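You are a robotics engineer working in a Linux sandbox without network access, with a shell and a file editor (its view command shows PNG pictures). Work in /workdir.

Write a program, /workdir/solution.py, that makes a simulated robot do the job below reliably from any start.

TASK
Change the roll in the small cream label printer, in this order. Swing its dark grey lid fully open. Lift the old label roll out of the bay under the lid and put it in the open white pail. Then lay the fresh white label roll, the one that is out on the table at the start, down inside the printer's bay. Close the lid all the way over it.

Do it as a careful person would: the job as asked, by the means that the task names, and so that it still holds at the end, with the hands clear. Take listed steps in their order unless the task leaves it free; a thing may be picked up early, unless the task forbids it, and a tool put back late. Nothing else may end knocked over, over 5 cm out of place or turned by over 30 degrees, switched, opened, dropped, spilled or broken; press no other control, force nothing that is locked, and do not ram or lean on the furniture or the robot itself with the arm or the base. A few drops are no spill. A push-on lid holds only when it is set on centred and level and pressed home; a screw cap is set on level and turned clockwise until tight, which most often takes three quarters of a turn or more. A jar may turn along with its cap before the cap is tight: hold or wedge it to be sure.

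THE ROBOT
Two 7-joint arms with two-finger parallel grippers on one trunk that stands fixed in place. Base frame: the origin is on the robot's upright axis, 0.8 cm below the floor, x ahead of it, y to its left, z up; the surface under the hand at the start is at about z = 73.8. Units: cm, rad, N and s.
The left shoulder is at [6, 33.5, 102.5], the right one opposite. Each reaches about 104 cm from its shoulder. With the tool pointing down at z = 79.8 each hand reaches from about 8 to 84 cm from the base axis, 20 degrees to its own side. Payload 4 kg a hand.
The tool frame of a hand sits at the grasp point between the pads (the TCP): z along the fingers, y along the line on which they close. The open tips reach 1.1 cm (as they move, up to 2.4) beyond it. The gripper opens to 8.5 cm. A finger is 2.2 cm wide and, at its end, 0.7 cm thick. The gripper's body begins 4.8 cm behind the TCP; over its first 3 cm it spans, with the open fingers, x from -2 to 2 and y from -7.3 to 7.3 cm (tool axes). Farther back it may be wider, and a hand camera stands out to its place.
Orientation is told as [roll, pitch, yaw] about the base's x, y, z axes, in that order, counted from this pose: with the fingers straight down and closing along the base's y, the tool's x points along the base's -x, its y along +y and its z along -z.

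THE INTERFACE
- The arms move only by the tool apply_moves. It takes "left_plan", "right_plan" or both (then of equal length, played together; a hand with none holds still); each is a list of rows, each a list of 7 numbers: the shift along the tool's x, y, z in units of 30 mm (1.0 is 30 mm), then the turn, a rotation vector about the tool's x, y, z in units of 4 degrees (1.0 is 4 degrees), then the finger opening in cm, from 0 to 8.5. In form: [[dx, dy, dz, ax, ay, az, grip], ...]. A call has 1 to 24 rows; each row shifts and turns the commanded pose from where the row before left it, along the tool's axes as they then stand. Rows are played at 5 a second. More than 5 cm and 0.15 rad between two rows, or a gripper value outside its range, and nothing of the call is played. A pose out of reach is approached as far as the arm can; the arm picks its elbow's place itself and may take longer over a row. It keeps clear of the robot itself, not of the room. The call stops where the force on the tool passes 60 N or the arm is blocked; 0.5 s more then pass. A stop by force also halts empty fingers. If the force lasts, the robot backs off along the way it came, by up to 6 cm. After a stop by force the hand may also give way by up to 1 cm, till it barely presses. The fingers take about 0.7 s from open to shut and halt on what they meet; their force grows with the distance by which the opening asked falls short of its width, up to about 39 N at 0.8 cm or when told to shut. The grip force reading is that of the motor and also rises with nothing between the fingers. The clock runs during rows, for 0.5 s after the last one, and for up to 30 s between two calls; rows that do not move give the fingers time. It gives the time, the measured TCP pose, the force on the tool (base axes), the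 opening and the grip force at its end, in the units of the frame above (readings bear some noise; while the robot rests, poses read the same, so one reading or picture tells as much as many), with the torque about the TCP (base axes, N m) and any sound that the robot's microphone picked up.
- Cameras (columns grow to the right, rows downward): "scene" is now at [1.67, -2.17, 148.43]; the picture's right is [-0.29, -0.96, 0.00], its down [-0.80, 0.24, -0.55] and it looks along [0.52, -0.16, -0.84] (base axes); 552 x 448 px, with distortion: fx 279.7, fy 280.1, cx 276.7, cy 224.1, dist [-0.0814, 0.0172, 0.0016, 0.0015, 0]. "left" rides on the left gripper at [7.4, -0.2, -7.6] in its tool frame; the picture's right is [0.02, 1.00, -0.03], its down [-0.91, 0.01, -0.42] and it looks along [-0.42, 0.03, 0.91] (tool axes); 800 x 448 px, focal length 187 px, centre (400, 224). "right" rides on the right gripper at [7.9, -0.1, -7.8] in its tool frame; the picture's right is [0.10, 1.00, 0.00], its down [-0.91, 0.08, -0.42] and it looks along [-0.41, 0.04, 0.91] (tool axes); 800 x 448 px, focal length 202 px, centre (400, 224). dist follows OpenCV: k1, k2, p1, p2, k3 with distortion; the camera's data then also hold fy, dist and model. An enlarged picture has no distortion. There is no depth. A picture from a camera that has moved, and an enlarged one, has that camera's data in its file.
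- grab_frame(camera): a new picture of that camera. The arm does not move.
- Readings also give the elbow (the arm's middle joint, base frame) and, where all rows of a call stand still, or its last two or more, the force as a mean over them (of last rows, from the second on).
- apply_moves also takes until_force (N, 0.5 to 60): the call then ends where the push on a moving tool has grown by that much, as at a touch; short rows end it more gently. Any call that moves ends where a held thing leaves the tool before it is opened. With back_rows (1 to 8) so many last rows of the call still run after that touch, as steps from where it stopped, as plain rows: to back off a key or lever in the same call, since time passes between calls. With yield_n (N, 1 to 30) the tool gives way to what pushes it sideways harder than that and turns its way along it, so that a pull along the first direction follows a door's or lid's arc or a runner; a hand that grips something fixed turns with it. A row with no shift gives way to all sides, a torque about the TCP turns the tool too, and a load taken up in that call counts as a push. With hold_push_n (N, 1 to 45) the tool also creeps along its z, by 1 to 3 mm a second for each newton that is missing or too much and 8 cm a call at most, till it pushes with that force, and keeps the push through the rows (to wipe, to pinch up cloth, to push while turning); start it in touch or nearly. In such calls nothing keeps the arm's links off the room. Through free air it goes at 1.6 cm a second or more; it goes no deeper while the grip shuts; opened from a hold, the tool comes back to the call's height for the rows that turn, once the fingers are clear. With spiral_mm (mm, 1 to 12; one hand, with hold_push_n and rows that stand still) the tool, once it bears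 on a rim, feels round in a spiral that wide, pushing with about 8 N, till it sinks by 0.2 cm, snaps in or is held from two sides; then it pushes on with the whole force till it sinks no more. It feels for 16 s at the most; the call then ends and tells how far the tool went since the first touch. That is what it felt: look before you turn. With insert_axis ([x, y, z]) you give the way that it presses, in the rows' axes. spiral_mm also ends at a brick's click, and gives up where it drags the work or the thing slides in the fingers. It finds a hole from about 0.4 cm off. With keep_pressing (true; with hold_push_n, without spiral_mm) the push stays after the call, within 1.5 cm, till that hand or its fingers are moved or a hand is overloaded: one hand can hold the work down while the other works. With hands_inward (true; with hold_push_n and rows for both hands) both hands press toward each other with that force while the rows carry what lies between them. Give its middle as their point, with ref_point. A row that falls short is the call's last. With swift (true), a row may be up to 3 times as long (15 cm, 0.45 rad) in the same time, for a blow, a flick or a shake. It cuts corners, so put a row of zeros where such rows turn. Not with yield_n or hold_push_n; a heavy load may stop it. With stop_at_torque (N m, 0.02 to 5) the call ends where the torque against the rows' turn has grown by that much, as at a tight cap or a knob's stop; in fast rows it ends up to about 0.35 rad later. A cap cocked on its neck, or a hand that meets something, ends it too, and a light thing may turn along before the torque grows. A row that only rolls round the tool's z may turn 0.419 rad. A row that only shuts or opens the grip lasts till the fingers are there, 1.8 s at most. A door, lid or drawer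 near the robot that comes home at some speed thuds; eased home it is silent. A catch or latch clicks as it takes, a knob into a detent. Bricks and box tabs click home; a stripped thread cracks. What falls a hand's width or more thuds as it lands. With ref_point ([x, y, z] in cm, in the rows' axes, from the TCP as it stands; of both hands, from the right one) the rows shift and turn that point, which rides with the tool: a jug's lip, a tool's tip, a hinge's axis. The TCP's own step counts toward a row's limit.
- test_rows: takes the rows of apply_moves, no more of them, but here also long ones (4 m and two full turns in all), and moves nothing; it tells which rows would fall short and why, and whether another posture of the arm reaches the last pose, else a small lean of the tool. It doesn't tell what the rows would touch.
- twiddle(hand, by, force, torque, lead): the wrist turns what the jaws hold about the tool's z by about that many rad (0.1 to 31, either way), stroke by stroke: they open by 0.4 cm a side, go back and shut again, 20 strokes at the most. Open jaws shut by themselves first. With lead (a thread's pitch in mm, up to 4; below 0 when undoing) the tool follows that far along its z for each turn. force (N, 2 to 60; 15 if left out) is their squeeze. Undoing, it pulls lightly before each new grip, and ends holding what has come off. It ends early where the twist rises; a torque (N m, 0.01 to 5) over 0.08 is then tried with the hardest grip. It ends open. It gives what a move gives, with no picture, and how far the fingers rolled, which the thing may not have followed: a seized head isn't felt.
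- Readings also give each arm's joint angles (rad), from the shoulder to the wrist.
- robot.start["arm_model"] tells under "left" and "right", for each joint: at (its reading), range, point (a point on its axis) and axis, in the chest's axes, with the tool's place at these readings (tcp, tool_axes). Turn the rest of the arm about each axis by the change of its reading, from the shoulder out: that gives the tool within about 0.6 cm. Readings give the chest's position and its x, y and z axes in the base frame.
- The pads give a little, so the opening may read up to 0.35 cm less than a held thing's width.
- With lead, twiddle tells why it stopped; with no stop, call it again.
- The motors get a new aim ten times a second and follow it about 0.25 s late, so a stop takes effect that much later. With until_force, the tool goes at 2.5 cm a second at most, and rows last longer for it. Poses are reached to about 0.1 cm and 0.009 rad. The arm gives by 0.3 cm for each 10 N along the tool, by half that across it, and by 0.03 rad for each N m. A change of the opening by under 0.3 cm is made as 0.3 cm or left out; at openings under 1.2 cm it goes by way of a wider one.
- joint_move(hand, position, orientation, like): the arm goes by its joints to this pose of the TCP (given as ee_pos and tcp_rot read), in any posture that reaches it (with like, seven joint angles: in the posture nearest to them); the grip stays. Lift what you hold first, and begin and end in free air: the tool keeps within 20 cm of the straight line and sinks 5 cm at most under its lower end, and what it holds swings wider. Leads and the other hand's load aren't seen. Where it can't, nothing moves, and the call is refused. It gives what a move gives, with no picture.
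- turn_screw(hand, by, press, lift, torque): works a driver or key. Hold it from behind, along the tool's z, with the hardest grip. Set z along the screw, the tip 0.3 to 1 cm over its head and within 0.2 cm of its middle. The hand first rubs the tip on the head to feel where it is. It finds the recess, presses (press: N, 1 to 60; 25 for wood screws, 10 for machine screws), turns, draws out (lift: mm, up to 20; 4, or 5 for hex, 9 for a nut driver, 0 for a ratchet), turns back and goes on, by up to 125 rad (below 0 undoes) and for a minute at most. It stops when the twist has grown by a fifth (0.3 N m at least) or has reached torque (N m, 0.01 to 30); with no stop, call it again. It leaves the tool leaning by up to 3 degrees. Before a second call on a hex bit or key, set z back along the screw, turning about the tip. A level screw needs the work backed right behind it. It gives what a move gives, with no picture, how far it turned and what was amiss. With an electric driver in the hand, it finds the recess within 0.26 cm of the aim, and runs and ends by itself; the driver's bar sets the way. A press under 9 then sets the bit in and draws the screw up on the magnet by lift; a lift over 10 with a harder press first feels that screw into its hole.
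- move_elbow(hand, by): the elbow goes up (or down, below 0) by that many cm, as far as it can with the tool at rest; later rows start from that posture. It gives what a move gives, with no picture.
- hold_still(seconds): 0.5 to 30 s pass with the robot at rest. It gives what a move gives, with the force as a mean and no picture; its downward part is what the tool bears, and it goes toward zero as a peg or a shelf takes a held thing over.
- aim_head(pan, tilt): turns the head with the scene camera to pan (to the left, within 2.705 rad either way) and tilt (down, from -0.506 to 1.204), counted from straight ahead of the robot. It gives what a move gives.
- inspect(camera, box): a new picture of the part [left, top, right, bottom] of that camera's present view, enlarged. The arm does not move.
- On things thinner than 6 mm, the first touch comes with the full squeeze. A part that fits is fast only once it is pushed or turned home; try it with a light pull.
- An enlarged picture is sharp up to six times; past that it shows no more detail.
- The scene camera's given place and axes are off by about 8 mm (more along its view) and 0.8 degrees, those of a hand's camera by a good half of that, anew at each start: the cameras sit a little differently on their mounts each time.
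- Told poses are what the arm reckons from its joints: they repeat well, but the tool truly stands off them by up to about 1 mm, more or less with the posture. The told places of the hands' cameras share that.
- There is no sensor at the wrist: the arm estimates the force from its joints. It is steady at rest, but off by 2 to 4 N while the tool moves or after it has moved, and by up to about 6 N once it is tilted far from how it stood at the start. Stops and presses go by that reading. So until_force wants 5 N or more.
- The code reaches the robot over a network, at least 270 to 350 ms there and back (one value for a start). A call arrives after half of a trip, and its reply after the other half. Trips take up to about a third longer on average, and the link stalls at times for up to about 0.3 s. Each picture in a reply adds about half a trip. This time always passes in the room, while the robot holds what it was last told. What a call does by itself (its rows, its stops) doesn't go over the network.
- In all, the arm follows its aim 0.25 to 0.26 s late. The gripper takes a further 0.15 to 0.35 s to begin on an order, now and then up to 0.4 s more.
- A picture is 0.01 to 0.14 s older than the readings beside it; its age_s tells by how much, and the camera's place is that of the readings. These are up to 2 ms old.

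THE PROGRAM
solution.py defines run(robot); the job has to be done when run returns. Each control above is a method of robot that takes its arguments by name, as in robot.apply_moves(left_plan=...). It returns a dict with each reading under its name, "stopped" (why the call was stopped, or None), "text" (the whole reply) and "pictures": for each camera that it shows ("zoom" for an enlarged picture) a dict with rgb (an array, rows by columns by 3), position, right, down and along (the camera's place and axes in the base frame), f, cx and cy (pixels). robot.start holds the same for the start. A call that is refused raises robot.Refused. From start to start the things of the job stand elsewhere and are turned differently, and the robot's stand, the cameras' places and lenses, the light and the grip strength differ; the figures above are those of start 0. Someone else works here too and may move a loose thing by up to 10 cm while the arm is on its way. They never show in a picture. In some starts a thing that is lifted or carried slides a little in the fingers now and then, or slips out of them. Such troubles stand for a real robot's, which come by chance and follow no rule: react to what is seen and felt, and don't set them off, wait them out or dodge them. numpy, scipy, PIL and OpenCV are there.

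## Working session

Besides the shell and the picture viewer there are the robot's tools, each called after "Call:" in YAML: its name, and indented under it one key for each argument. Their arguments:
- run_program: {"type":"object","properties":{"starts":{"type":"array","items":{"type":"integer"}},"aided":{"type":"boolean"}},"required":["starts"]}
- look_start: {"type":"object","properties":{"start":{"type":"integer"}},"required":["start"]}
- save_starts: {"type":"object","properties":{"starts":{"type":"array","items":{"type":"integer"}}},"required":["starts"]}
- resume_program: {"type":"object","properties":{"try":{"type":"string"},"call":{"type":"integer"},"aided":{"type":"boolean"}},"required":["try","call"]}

Start 0 reads:
t: 0.0
left_ee_pos: [40.65, 21.44, 116.49]
left_tcp_rot: [-0.001, 0.0, 0.0]
left_ft_force: [0.0, 0.0, 0.0]
left_wrist_torque: [0.0, 0.0, 0.0]
left_grip_width: 8.51
left_grip_force: 0.1
left_joint angles: [0.002, 0.145, -0.382, 1.333, 0.054, 1.674, 2.766]
left_elbow: [11.78, 33.58, 144.19]
right_ee_pos: [35.4, -12.69, 118.27]
right_tcp_rot: [0.0, 0.0, 0.0]
right_ft_force: [0.0, 0.0, 0.0]
right_wrist_torque: [0.0, 0.0, 0.0]
right_grip_width: 8.51
right_grip_force: 0.1
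right_joint angles: [0.588, 0.112, -0.014, 1.302, 0.002, 1.728, 2.539]
right_elbow: [10.22, -30.81, 144.3]
chest position: [-0.02, -0.01, 102.48]
chest axes: [[1.0, 0.0001, 0.0], [-0.0001, 1.0, 0.0], [0.0, 0.0, 1.0]]
head pan, tilt: [-0.291, 0.991]
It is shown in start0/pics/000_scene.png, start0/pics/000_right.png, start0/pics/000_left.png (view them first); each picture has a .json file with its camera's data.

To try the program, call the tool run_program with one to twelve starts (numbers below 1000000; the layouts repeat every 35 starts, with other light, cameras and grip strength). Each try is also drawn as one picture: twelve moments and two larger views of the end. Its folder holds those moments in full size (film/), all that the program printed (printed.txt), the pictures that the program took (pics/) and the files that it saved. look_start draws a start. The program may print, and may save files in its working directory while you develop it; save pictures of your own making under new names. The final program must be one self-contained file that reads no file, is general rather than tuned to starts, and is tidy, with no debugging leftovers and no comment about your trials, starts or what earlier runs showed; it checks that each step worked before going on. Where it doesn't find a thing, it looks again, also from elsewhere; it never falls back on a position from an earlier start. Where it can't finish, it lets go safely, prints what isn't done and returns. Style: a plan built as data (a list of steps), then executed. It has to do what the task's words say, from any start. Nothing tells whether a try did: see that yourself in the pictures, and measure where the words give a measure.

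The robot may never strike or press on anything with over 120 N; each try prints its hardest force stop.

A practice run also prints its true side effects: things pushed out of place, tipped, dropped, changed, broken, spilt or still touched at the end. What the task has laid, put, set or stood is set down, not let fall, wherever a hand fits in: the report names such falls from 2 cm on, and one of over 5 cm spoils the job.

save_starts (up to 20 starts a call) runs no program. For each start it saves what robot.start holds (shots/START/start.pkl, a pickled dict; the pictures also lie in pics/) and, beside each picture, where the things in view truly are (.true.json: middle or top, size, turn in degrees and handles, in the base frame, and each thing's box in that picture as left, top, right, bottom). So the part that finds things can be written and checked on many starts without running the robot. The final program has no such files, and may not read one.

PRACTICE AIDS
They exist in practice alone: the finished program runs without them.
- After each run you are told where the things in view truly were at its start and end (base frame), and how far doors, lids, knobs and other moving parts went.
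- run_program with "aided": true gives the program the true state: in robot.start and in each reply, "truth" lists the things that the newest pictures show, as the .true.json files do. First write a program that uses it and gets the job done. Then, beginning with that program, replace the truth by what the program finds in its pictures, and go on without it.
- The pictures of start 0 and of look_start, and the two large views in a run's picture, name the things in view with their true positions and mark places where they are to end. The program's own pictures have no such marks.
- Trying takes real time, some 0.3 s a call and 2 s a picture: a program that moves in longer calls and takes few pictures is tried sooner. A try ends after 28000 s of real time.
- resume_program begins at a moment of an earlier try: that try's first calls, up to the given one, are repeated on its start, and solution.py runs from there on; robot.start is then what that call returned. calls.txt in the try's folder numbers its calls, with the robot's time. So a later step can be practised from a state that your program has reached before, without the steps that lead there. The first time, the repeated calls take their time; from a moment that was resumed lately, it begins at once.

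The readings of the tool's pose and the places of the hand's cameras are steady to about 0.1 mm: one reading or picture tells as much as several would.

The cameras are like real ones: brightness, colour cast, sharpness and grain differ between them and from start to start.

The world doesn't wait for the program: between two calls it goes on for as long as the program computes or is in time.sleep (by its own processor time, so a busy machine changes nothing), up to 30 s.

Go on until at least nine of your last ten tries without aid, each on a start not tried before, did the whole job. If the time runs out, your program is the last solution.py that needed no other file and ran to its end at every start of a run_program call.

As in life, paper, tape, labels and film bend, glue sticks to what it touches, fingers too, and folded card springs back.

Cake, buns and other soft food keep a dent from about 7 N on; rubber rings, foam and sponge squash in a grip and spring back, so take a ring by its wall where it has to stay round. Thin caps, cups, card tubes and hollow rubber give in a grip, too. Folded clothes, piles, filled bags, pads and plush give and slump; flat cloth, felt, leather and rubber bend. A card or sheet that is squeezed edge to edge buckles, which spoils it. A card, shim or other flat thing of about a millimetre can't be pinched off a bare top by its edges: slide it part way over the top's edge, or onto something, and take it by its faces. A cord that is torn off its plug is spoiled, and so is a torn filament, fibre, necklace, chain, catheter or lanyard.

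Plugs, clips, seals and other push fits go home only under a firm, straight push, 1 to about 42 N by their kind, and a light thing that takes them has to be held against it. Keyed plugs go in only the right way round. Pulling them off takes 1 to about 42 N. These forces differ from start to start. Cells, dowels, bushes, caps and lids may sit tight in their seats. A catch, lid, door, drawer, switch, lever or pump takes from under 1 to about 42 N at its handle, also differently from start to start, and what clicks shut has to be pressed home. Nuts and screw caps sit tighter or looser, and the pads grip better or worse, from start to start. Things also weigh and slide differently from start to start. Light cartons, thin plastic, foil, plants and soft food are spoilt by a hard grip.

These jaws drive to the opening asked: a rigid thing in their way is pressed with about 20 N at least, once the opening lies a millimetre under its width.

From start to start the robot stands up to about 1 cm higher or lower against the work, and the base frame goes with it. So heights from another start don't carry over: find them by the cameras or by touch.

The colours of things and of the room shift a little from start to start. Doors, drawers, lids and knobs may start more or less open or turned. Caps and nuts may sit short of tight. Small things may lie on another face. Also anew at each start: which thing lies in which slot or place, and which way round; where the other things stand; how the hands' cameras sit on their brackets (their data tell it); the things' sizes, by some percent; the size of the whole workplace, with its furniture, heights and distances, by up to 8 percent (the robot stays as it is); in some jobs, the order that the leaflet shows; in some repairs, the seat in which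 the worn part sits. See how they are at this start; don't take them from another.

```bash
cd /workdir; ls -laR . | head -50; cat start0/pics/*.json; nproc; free -g; python3 -c "import cv2, scipy, numpy; print(cv2.__version__, scipy.__version__, numpy.__version__)"; python3 --version; pip list 2>/dev/null
```

```text
.:
total 16
drwxr-xr-x  4 agent agent 4096 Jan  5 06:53 .
drwxr-xr-x 22 root  root  4096 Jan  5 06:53 ..
drwxr-xr-x  2 agent agent 4096 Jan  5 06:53 pics
drwxr-xr-x  3 agent agent 4096 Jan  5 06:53 start0

./pics:
total 8
drwxr-xr-x 2 agent agent 4096 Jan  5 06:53 .
drwxr-xr-x 4 agent agent 4096 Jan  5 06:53 ..

./start0:
total 12
drwxr-xr-x 3 agent agent 4096 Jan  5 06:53 .
drwxr-xr-x 4 agent agent 4096 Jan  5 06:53 ..
drwxr-xr-x 2 agent agent 4096 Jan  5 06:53 pics

./start0/pics:
total 1464
drwxr-xr-x 2 agent agent   4096 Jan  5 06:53 .
drwxr-xr-x 3 agent agent   4096 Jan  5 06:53 ..
-rw-r--r-- 1 agent agent    193 Jan  1  1970 000_left.json
-rw-r--r-- 1 agent agent 531228 Jan  1  1970 000_left.png
-rw-r--r-- 1 agent agent    195 Jan  1  1970 000_right.json
-rw-r--r-- 1 agent agent 536663 Jan  1  1970 000_right.png
-rw-r--r-- 1 agent agent    271 Jan  1  1970 000_scene.json
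-rw-r--r-- 1 agent agent 402781 Jan  1  1970 000_scene.png
{"position": [33.34, 21.3, 124.08], "right": [-0.0194, 0.9994, 0.0291], "down": [0.9071, 0.0053, 0.421], "along": [0.4206, 0.0346, -0.9066], "f": 186.9, "cx": 400.0, "cy": 224.0, "age_s": 0.04}{"position": [27.58, -12.83, 126.15], "right": [-0.0941, 0.9956, 0.0044], "down": [0.905, 0.0837, 0.417], "along": [0.4148, 0.0432, -0.9088], "f": 201.7, "cx": 400.0, "cy": 224.0, "age_s": 0.031}{"position": [1.67, -2.17, 148.43], "right": [-0.2869, -0.958, 0.0], "down": [-0.8018, 0.2401, -0.5473], "along": [0.5242, -0.157, -0.837], "f": 279.7, "cx": 276.7, "cy": 224.1, "fy": 280.1, "dist": [-0.0814, 0.0172, 0.0016, 0.0015, 0], "model": "radial", "age_s": 0.041}2
               total        used        free      shared  buff/cache   available
Mem:               3           0           3           0           0           3
Swap:              0           0           0
4.12.0 1.16.1 2.3.5
Python 3.13.15
```

View /workdir/start0/pics/000_scene.png

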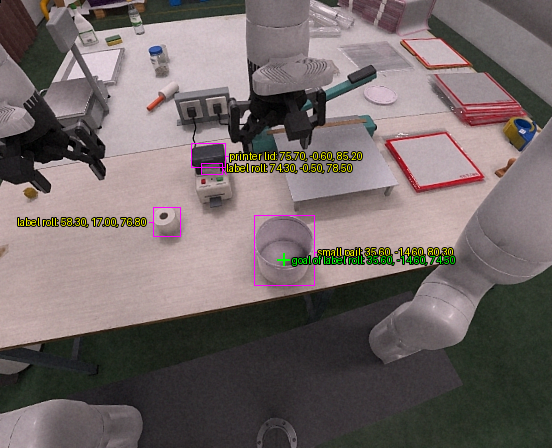

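View /workdir/start0/pics/000_right.png

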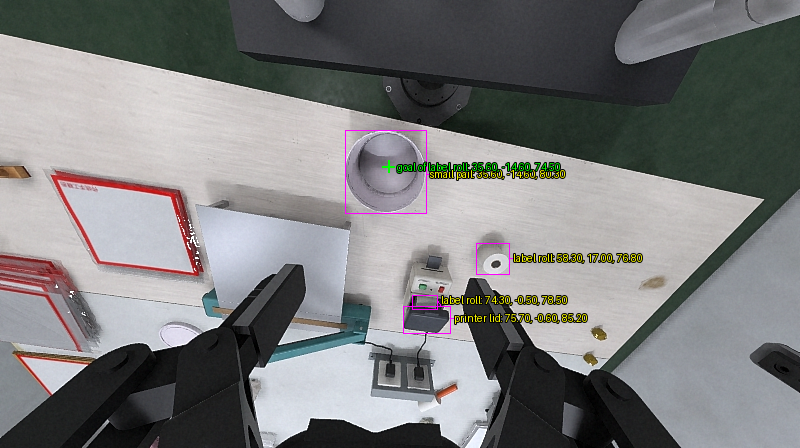

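View /workdir/start0/pics/000_left.png

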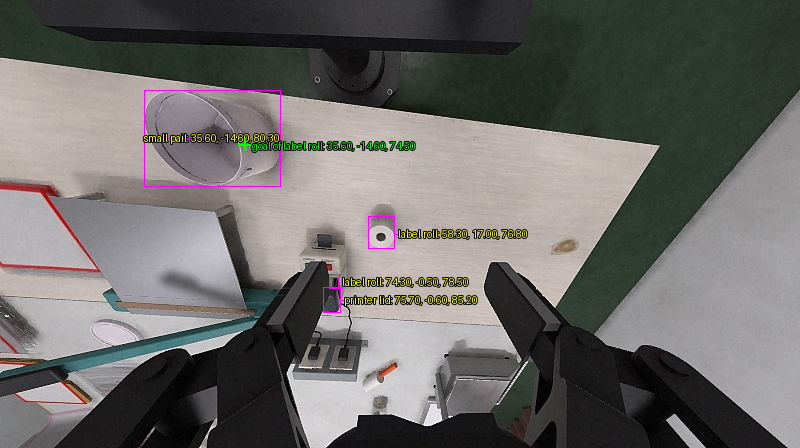

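Call:
save_starts:
  starts: [0,1,2,3,4,5,6,7,8,9,10,11,12,13,14,15,16,17,18,19]

```text
shots/0: start.pkl, pics/000_scene.true.json, pics/000_right.true.json, pics/000_left.true.json
shots/1: start.pkl, pics/000_scene.true.json, pics/000_right.true.json, pics/000_left.true.json
shots/2: start.pkl, pics/000_scene.true.json, pics/000_right.true.json, pics/000_left.true.json
shots/3: start.pkl, pics/000_scene.true.json, pics/000_right.true.json, pics/000_left.true.json
shots/4: start.pkl, pics/000_scene.true.json, pics/000_right.true.json, pics/000_left.true.json
shots/5: start.pkl, pics/000_scene.true.json, pics/000_right.true.json, pics/000_left.true.json
shots/6: start.pkl, pics/000_scene.true.json, pics/000_right.true.json, pics/000_left.true.json
shots/7: start.pkl, pics/000_scene.true.json, pics/000_right.true.json, pics/000_left.true.json
shots/8: start.pkl, pics/000_scene.true.json, pics/000_right.true.json, pics/000_left.true.json
shots/9: start.pkl, pics/000_scene.true.json, pics/000_right.true.json, pics/000_left.true.json
shots/10: start.pkl, pics/000_scene.true.json, pics/000_right.true.json, pics/000_left.true.json
shots/11: start.pkl, pics/000_scene.true.json, pics/000_right.true.json, pics/000_left.true.json
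shots/12: start.pkl, pics/000_scene.true.json, pics/000_right.true.json, pics/000_left.true.json
shots/13: start.pkl, pics/000_scene.true.json, pics/000_right.true.json, pics/000_left.true.json
shots/14: start.pkl, pics/000_scene.true.json, pics/000_right.true.json, pics/000_left.true.json
shots/15: start.pkl, pics/000_scene.true.json, pics/000_right.true.json, pics/000_left.true.json
shots/16: start.pkl, pics/000_scene.true.json, pics/000_right.true.json, pics/000_left.true.json
shots/17: start.pkl, pics/000_scene.true.json, pics/000_right.true.json, pics/000_left.true.json
shots/18: start.pkl, pics/000_scene.true.json, pics/000_right.true.json, pics/000_left.true.json
shots/19: start.pkl, pics/000_scene.true.json, pics/000_right.true.json, pics/000_left.true.json
```

```bash
cd /workdir; cat shots/0/pics/000_scene.true.json; echo; cat shots/1/pics/000_scene.true.json; echo; ls shots/0/pics; python3 -c "
import pickle
d=pickle.load(open('shots/0/start.pkl','rb'))
for k,v in d.items():
    if k=='pictures':
        for c,p in v.items(): print(c,{a:(b if a!='rgb' else b.shape) for a,b in p.items()})
    else: print(k,repr(v))
"
```

```text
{"time_s": 0.0, "things": [{"name": "printer lid", "centre": [75.7, -0.6, 85.2], "handles": [[69.9, -0.1, 87.3]], "moves": "turns", "axis": [0.09, 1.0, 0.0], "pivot": [80.5, -1.1, 81.7], "now": 18.2, "shut_open": [0.0, 105.0], "box": [191, 143, 225, 167]}, {"name": "label roll", "centre": [74.3, -0.5, 78.5], "size": [6.9, 6.9, 6.0], "yaw": -5.0, "tilt": 90, "foot_top_z": [74.6, 82.5], "box": [201, 163, 222, 174]}, {"name": "small pail", "centre": [35.6, -14.6, 80.3], "size": [15.7, 15.7, 13.1], "yaw": -61.0, "tilt": 0, "foot_top_z": [73.8, 86.9], "box": [254, 215, 314, 285]}, {"name": "label roll", "centre": [58.3, 17.0, 76.8], "size":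 [6.9, 6.9, 6.0], "yaw": -130.0, "tilt": 0, "foot_top_z": [73.8, 79.7], "box": [153, 207, 180, 236]}]}
{"time_s": 0.0, "things": [{"name": "printer lid", "centre": [80.8, -6.4, 92.7], "handles": [[74.1, -5.6, 93.8]], "moves": "turns", "axis": [0.12, 0.99, 0.0], "pivot": [86.7, -7.1, 89.9], "now": 7.9, "shut_open": [0.0, 105.0], "box": [208, 121, 251, 150]}, {"name": "label roll", "centre": [79.9, -6.3, 86.3], "size": [7.6, 7.6, 6.6], "yaw": -7.0, "tilt": 90, "foot_top_z": [82.0, 90.7], "box": [220, 146, 243, 154]}, {"name": "small pail", "centre": [35.4, -34.6, 88.3], "size": [17.3, 17.3, 14.4], "yaw": -108.0, "tilt": 0, "foot_top_z": [81.1, 95.5], "box": [342, 193, 426, 285]}, {"name": "label roll", "centre": [60.9, 18.3, 84.4], "size": [7.6, 7.6, 6.6], "yaw": 145.0, "tilt": 0, "foot_top_z": [81.1, 87.6], "box": [137, 199, 173, 237]}, {"name": "printer switch", "centre": [71.5, -2.3, 90.0], "moves": "turns", "axis": [-0.12, -0.99, 0.0], "pivot": [71.4, -2.3, 89.7], "now": -12.0, "shut_open": [-12.0, 12.0], "box": [219, 159, 223, 165]}]}
000_left.json
000_left.png
000_left.true.json
000_right.json
000_right.png
000_right.true.json
000_scene.json
000_scene.png
000_scene.true.json
stopped None
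text 't: 0.0\nleft_ee_pos: [40.65, 21.44, 116.49]\nleft_tcp_rot: [-0.001, 0.0, 0.0]\nleft_ft_force: [0.0, 0.0, 0.0]\nleft_wrist_torque: [0.0, 0.0, 0.0]\nleft_grip_width: 8.51\nleft_grip_force: 0.1\nleft_joint angles: [0.002, 0.145, -0.382, 1.333, 0.054, 1.674, 2.766]\nleft_elbow: [11.78, 33.58, 144.19]\nright_ee_pos: [35.4, -12.69, 118.27]\nright_tcp_rot: [0.0, 0.0, 0.0]\nright_ft_force: [0.0, 0.0, 0.0]\nright_wrist_torque: [0.0, 0.0, 0.0]\nright_grip_width: 8.51\nright_grip_force: 0.1\nright_joint angles: [0.588, 0.112, -0.014, 1.302, 0.002, 1.728, 2.539]\nright_elbow: [10.22, -30.81, 144.3]\nchest position: [-0.02, -0.01, 102.48]\nchest axes: [[1.0, 0.0001, 0.0], [-0.0001, 1.0, 0.0], [0.0, 0.0, 1.0]]\nhead pan, tilt: [-0.291, 0.991]'
t 0.0
left_ee_pos [40.65, 21.44, 116.49]
left_tcp_rot [-0.001, 0.0, 0.0]
left_ft_force [0.0, 0.0, 0.0]
left_wrist_torque [0.0, 0.0, 0.0]
left_grip_width 8.51
left_grip_force 0.1
left_joint angles [0.002, 0.145, -0.382, 1.333, 0.054, 1.674, 2.766]
left_elbow [11.78, 33.58, 144.19]
right_ee_pos [35.4, -12.69, 118.27]
right_tcp_rot [0.0, 0.0, 0.0]
right_ft_force [0.0, 0.0, 0.0]
right_wrist_torque [0.0, 0.0, 0.0]
right_grip_width 8.51
right_grip_force 0.1
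right_joint angles [0.588, 0.112, -0.014, 1.302, 0.002, 1.728, 2.539]
right_elbow [10.22, -30.81, 144.3]
chest position [-0.02, -0.01, 102.48]
chest axes [[1.0, 0.0001, 0.0], [-0.0001, 1.0, 0.0], [0.0, 0.0, 1.0]]
head pan, tilt [-0.291, 0.991]
scene {'position': array([  1.67,  -2.17, 148.43]), 'right': array([-0.2869, -0.958 ,  0.    ]), 'down': array([-0.8018,  0.2401, -0.5473]), 'along': array([ 0.5242, -0.157 , -0.837 ]), 'f': 279.7, 'cx': 276.7, 'cy': 224.1, 'fy': 280.1, 'dist': array([-0.0814,  0.0172,  0.0016,  0.0015,  0.    ]), 'model': 'radial', 'age_s': 0.041, 'rgb': (448, 552, 3)}
right {'position': array([ 27.58, -12.83, 126.15]), 'right': array([-0.0941,  0.9956,  0.0044]), 'down': array([0.905 , 0.0837, 0.417 ]), 'along': array([ 0.4148,  0.0432, -0.9088]), 'f': 201.7, 'cx': 400.0, 'cy': 224.0, 'age_s': 0.031, 'rgb': (448, 800, 3)}
left {'position': array([ 33.34,  21.3 , 124.08]), 'right': array([-0.0194,  0.9994,  0.0291]), 'down': array([0.9071, 0.0053, 0.421 ]), 'along': array([ 0.4206,  0.0346, -0.9066]), 'f': 186.9, 'cx': 400.0, 'cy': 224.0, 'age_s': 0.04, 'rgb': (448, 800, 3)}
arm_model {'left': {'at': [0.00244, 0.14451, -0.38275, 1.33273, 0.05376, 1.67464, 2.766], 'range': [[-3.05433, 3.05433], [-2.19911, 2.19911], [-3.05433, 3.05433], [0.03491, 2.53073], [-3.05433, 3.05433], [-2.04204, 2.04204], [-3.05433, 3.05433]], 'point': [[6.0, 33.0, -12.84], [6.0, 33.54, 0.0], [9.03, 34.17, 20.82], [11.82, 33.57, 41.67], [30.87, 25.37, 43.86], [40.66, 21.49, 44.96], [40.65, 21.47, 28.22]], 'axis': [[0.0, 0.0, -1.0], [0.0024, 1.0, 0.0], [0.1439, -0.0003, 0.9896], [0.3717, 0.9268, -0.0538], [0.9252, -0.3651, 0.1035], [0.3671, 0.9302, -0.0003], [-0.0001, -0.0002, -1.0]], 'slides': [False, False, False, False, False, False, False], 'tcp': [40.65, 21.46, 14.01],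 'tool_axes': [[-1.0, 0.0003, 0.0001], [0.0003, 1.0, -0.0002], [-0.0001, -0.0002, -1.0]]}, 'right': {'at': [0.58853, 0.11188, -0.01431, 1.30202, 0.0014, 1.72753, 2.53928], 'range': [[-3.05433, 3.05433], [-2.19911, 2.19911], [-3.05433, 3.05433], [0.03491, 2.53073], [-3.05433, 3.05433], [-2.04204, 2.04204], [-3.05433, 3.05433]], 'point': [[6.0, -33.0, -12.84], [6.3, -33.45, 0.0], [8.61, -32.67, 20.91], [10.2, -30.84, 41.81], [26.8, -18.65, 45.07], [35.41, -12.71, 46.73], [35.4, -12.69, 29.98]], 'axis': [[0.0, 0.0, 1.0], [-0.5551, 0.8318, 0.0], [-0.0929, -0.062, -0.9937], [-0.5669, 0.8238, 0.0016], [-0.8138, -0.5597, -0.1562], [-0.5667, 0.8239, 0.0003], [0.0, -0.0004, 1.0]], 'slides': [False, False, False, False, False, False, False], 'tcp': [35.4, -12.68, 15.78], 'tool_axes': [[-1.0, -0.0001, 0.0], [-0.0001, 1.0, 0.0004], [0.0, 0.0004, -1.0]]}}
```

Call:
save_starts:
  starts: [20,21,22,23,24,25,26,27,28,29,30,31,32,33,34]

```text
shots/20: start.pkl, pics/000_scene.true.json, pics/000_right.true.json, pics/000_left.true.json
shots/21: start.pkl, pics/000_scene.true.json, pics/000_right.true.json, pics/000_left.true.json
shots/22: start.pkl, pics/000_scene.true.json, pics/000_right.true.json, pics/000_left.true.json
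shots/23: start.pkl, pics/000_scene.true.json, pics/000_right.true.json, pics/000_left.true.json
shots/24: start.pkl, pics/000_scene.true.json, pics/000_right.true.json, pics/000_left.true.json
shots/25: start.pkl, pics/000_scene.true.json, pics/000_right.true.json, pics/000_left.true.json
shots/26: start.pkl, pics/000_scene.true.json, pics/000_right.true.json, pics/000_left.true.json
shots/27: start.pkl, pics/000_scene.true.json, pics/000_right.true.json, pics/000_left.true.json
shots/28: start.pkl, pics/000_scene.true.json, pics/000_right.true.json, pics/000_left.true.json
shots/29: start.pkl, pics/000_scene.true.json, pics/000_right.true.json, pics/000_left.true.json
shots/30: start.pkl, pics/000_scene.true.json, pics/000_right.true.json, pics/000_left.true.json
shots/31: start.pkl, pics/000_scene.true.json, pics/000_right.true.json, pics/000_left.true.json
shots/32: start.pkl, pics/000_scene.true.json, pics/000_right.true.json, pics/000_left.true.json
shots/33: start.pkl, pics/000_scene.true.json, pics/000_right.true.json, pics/000_left.true.json
shots/34: start.pkl, pics/000_scene.true.json, pics/000_right.true.json, pics/000_left.true.json
```

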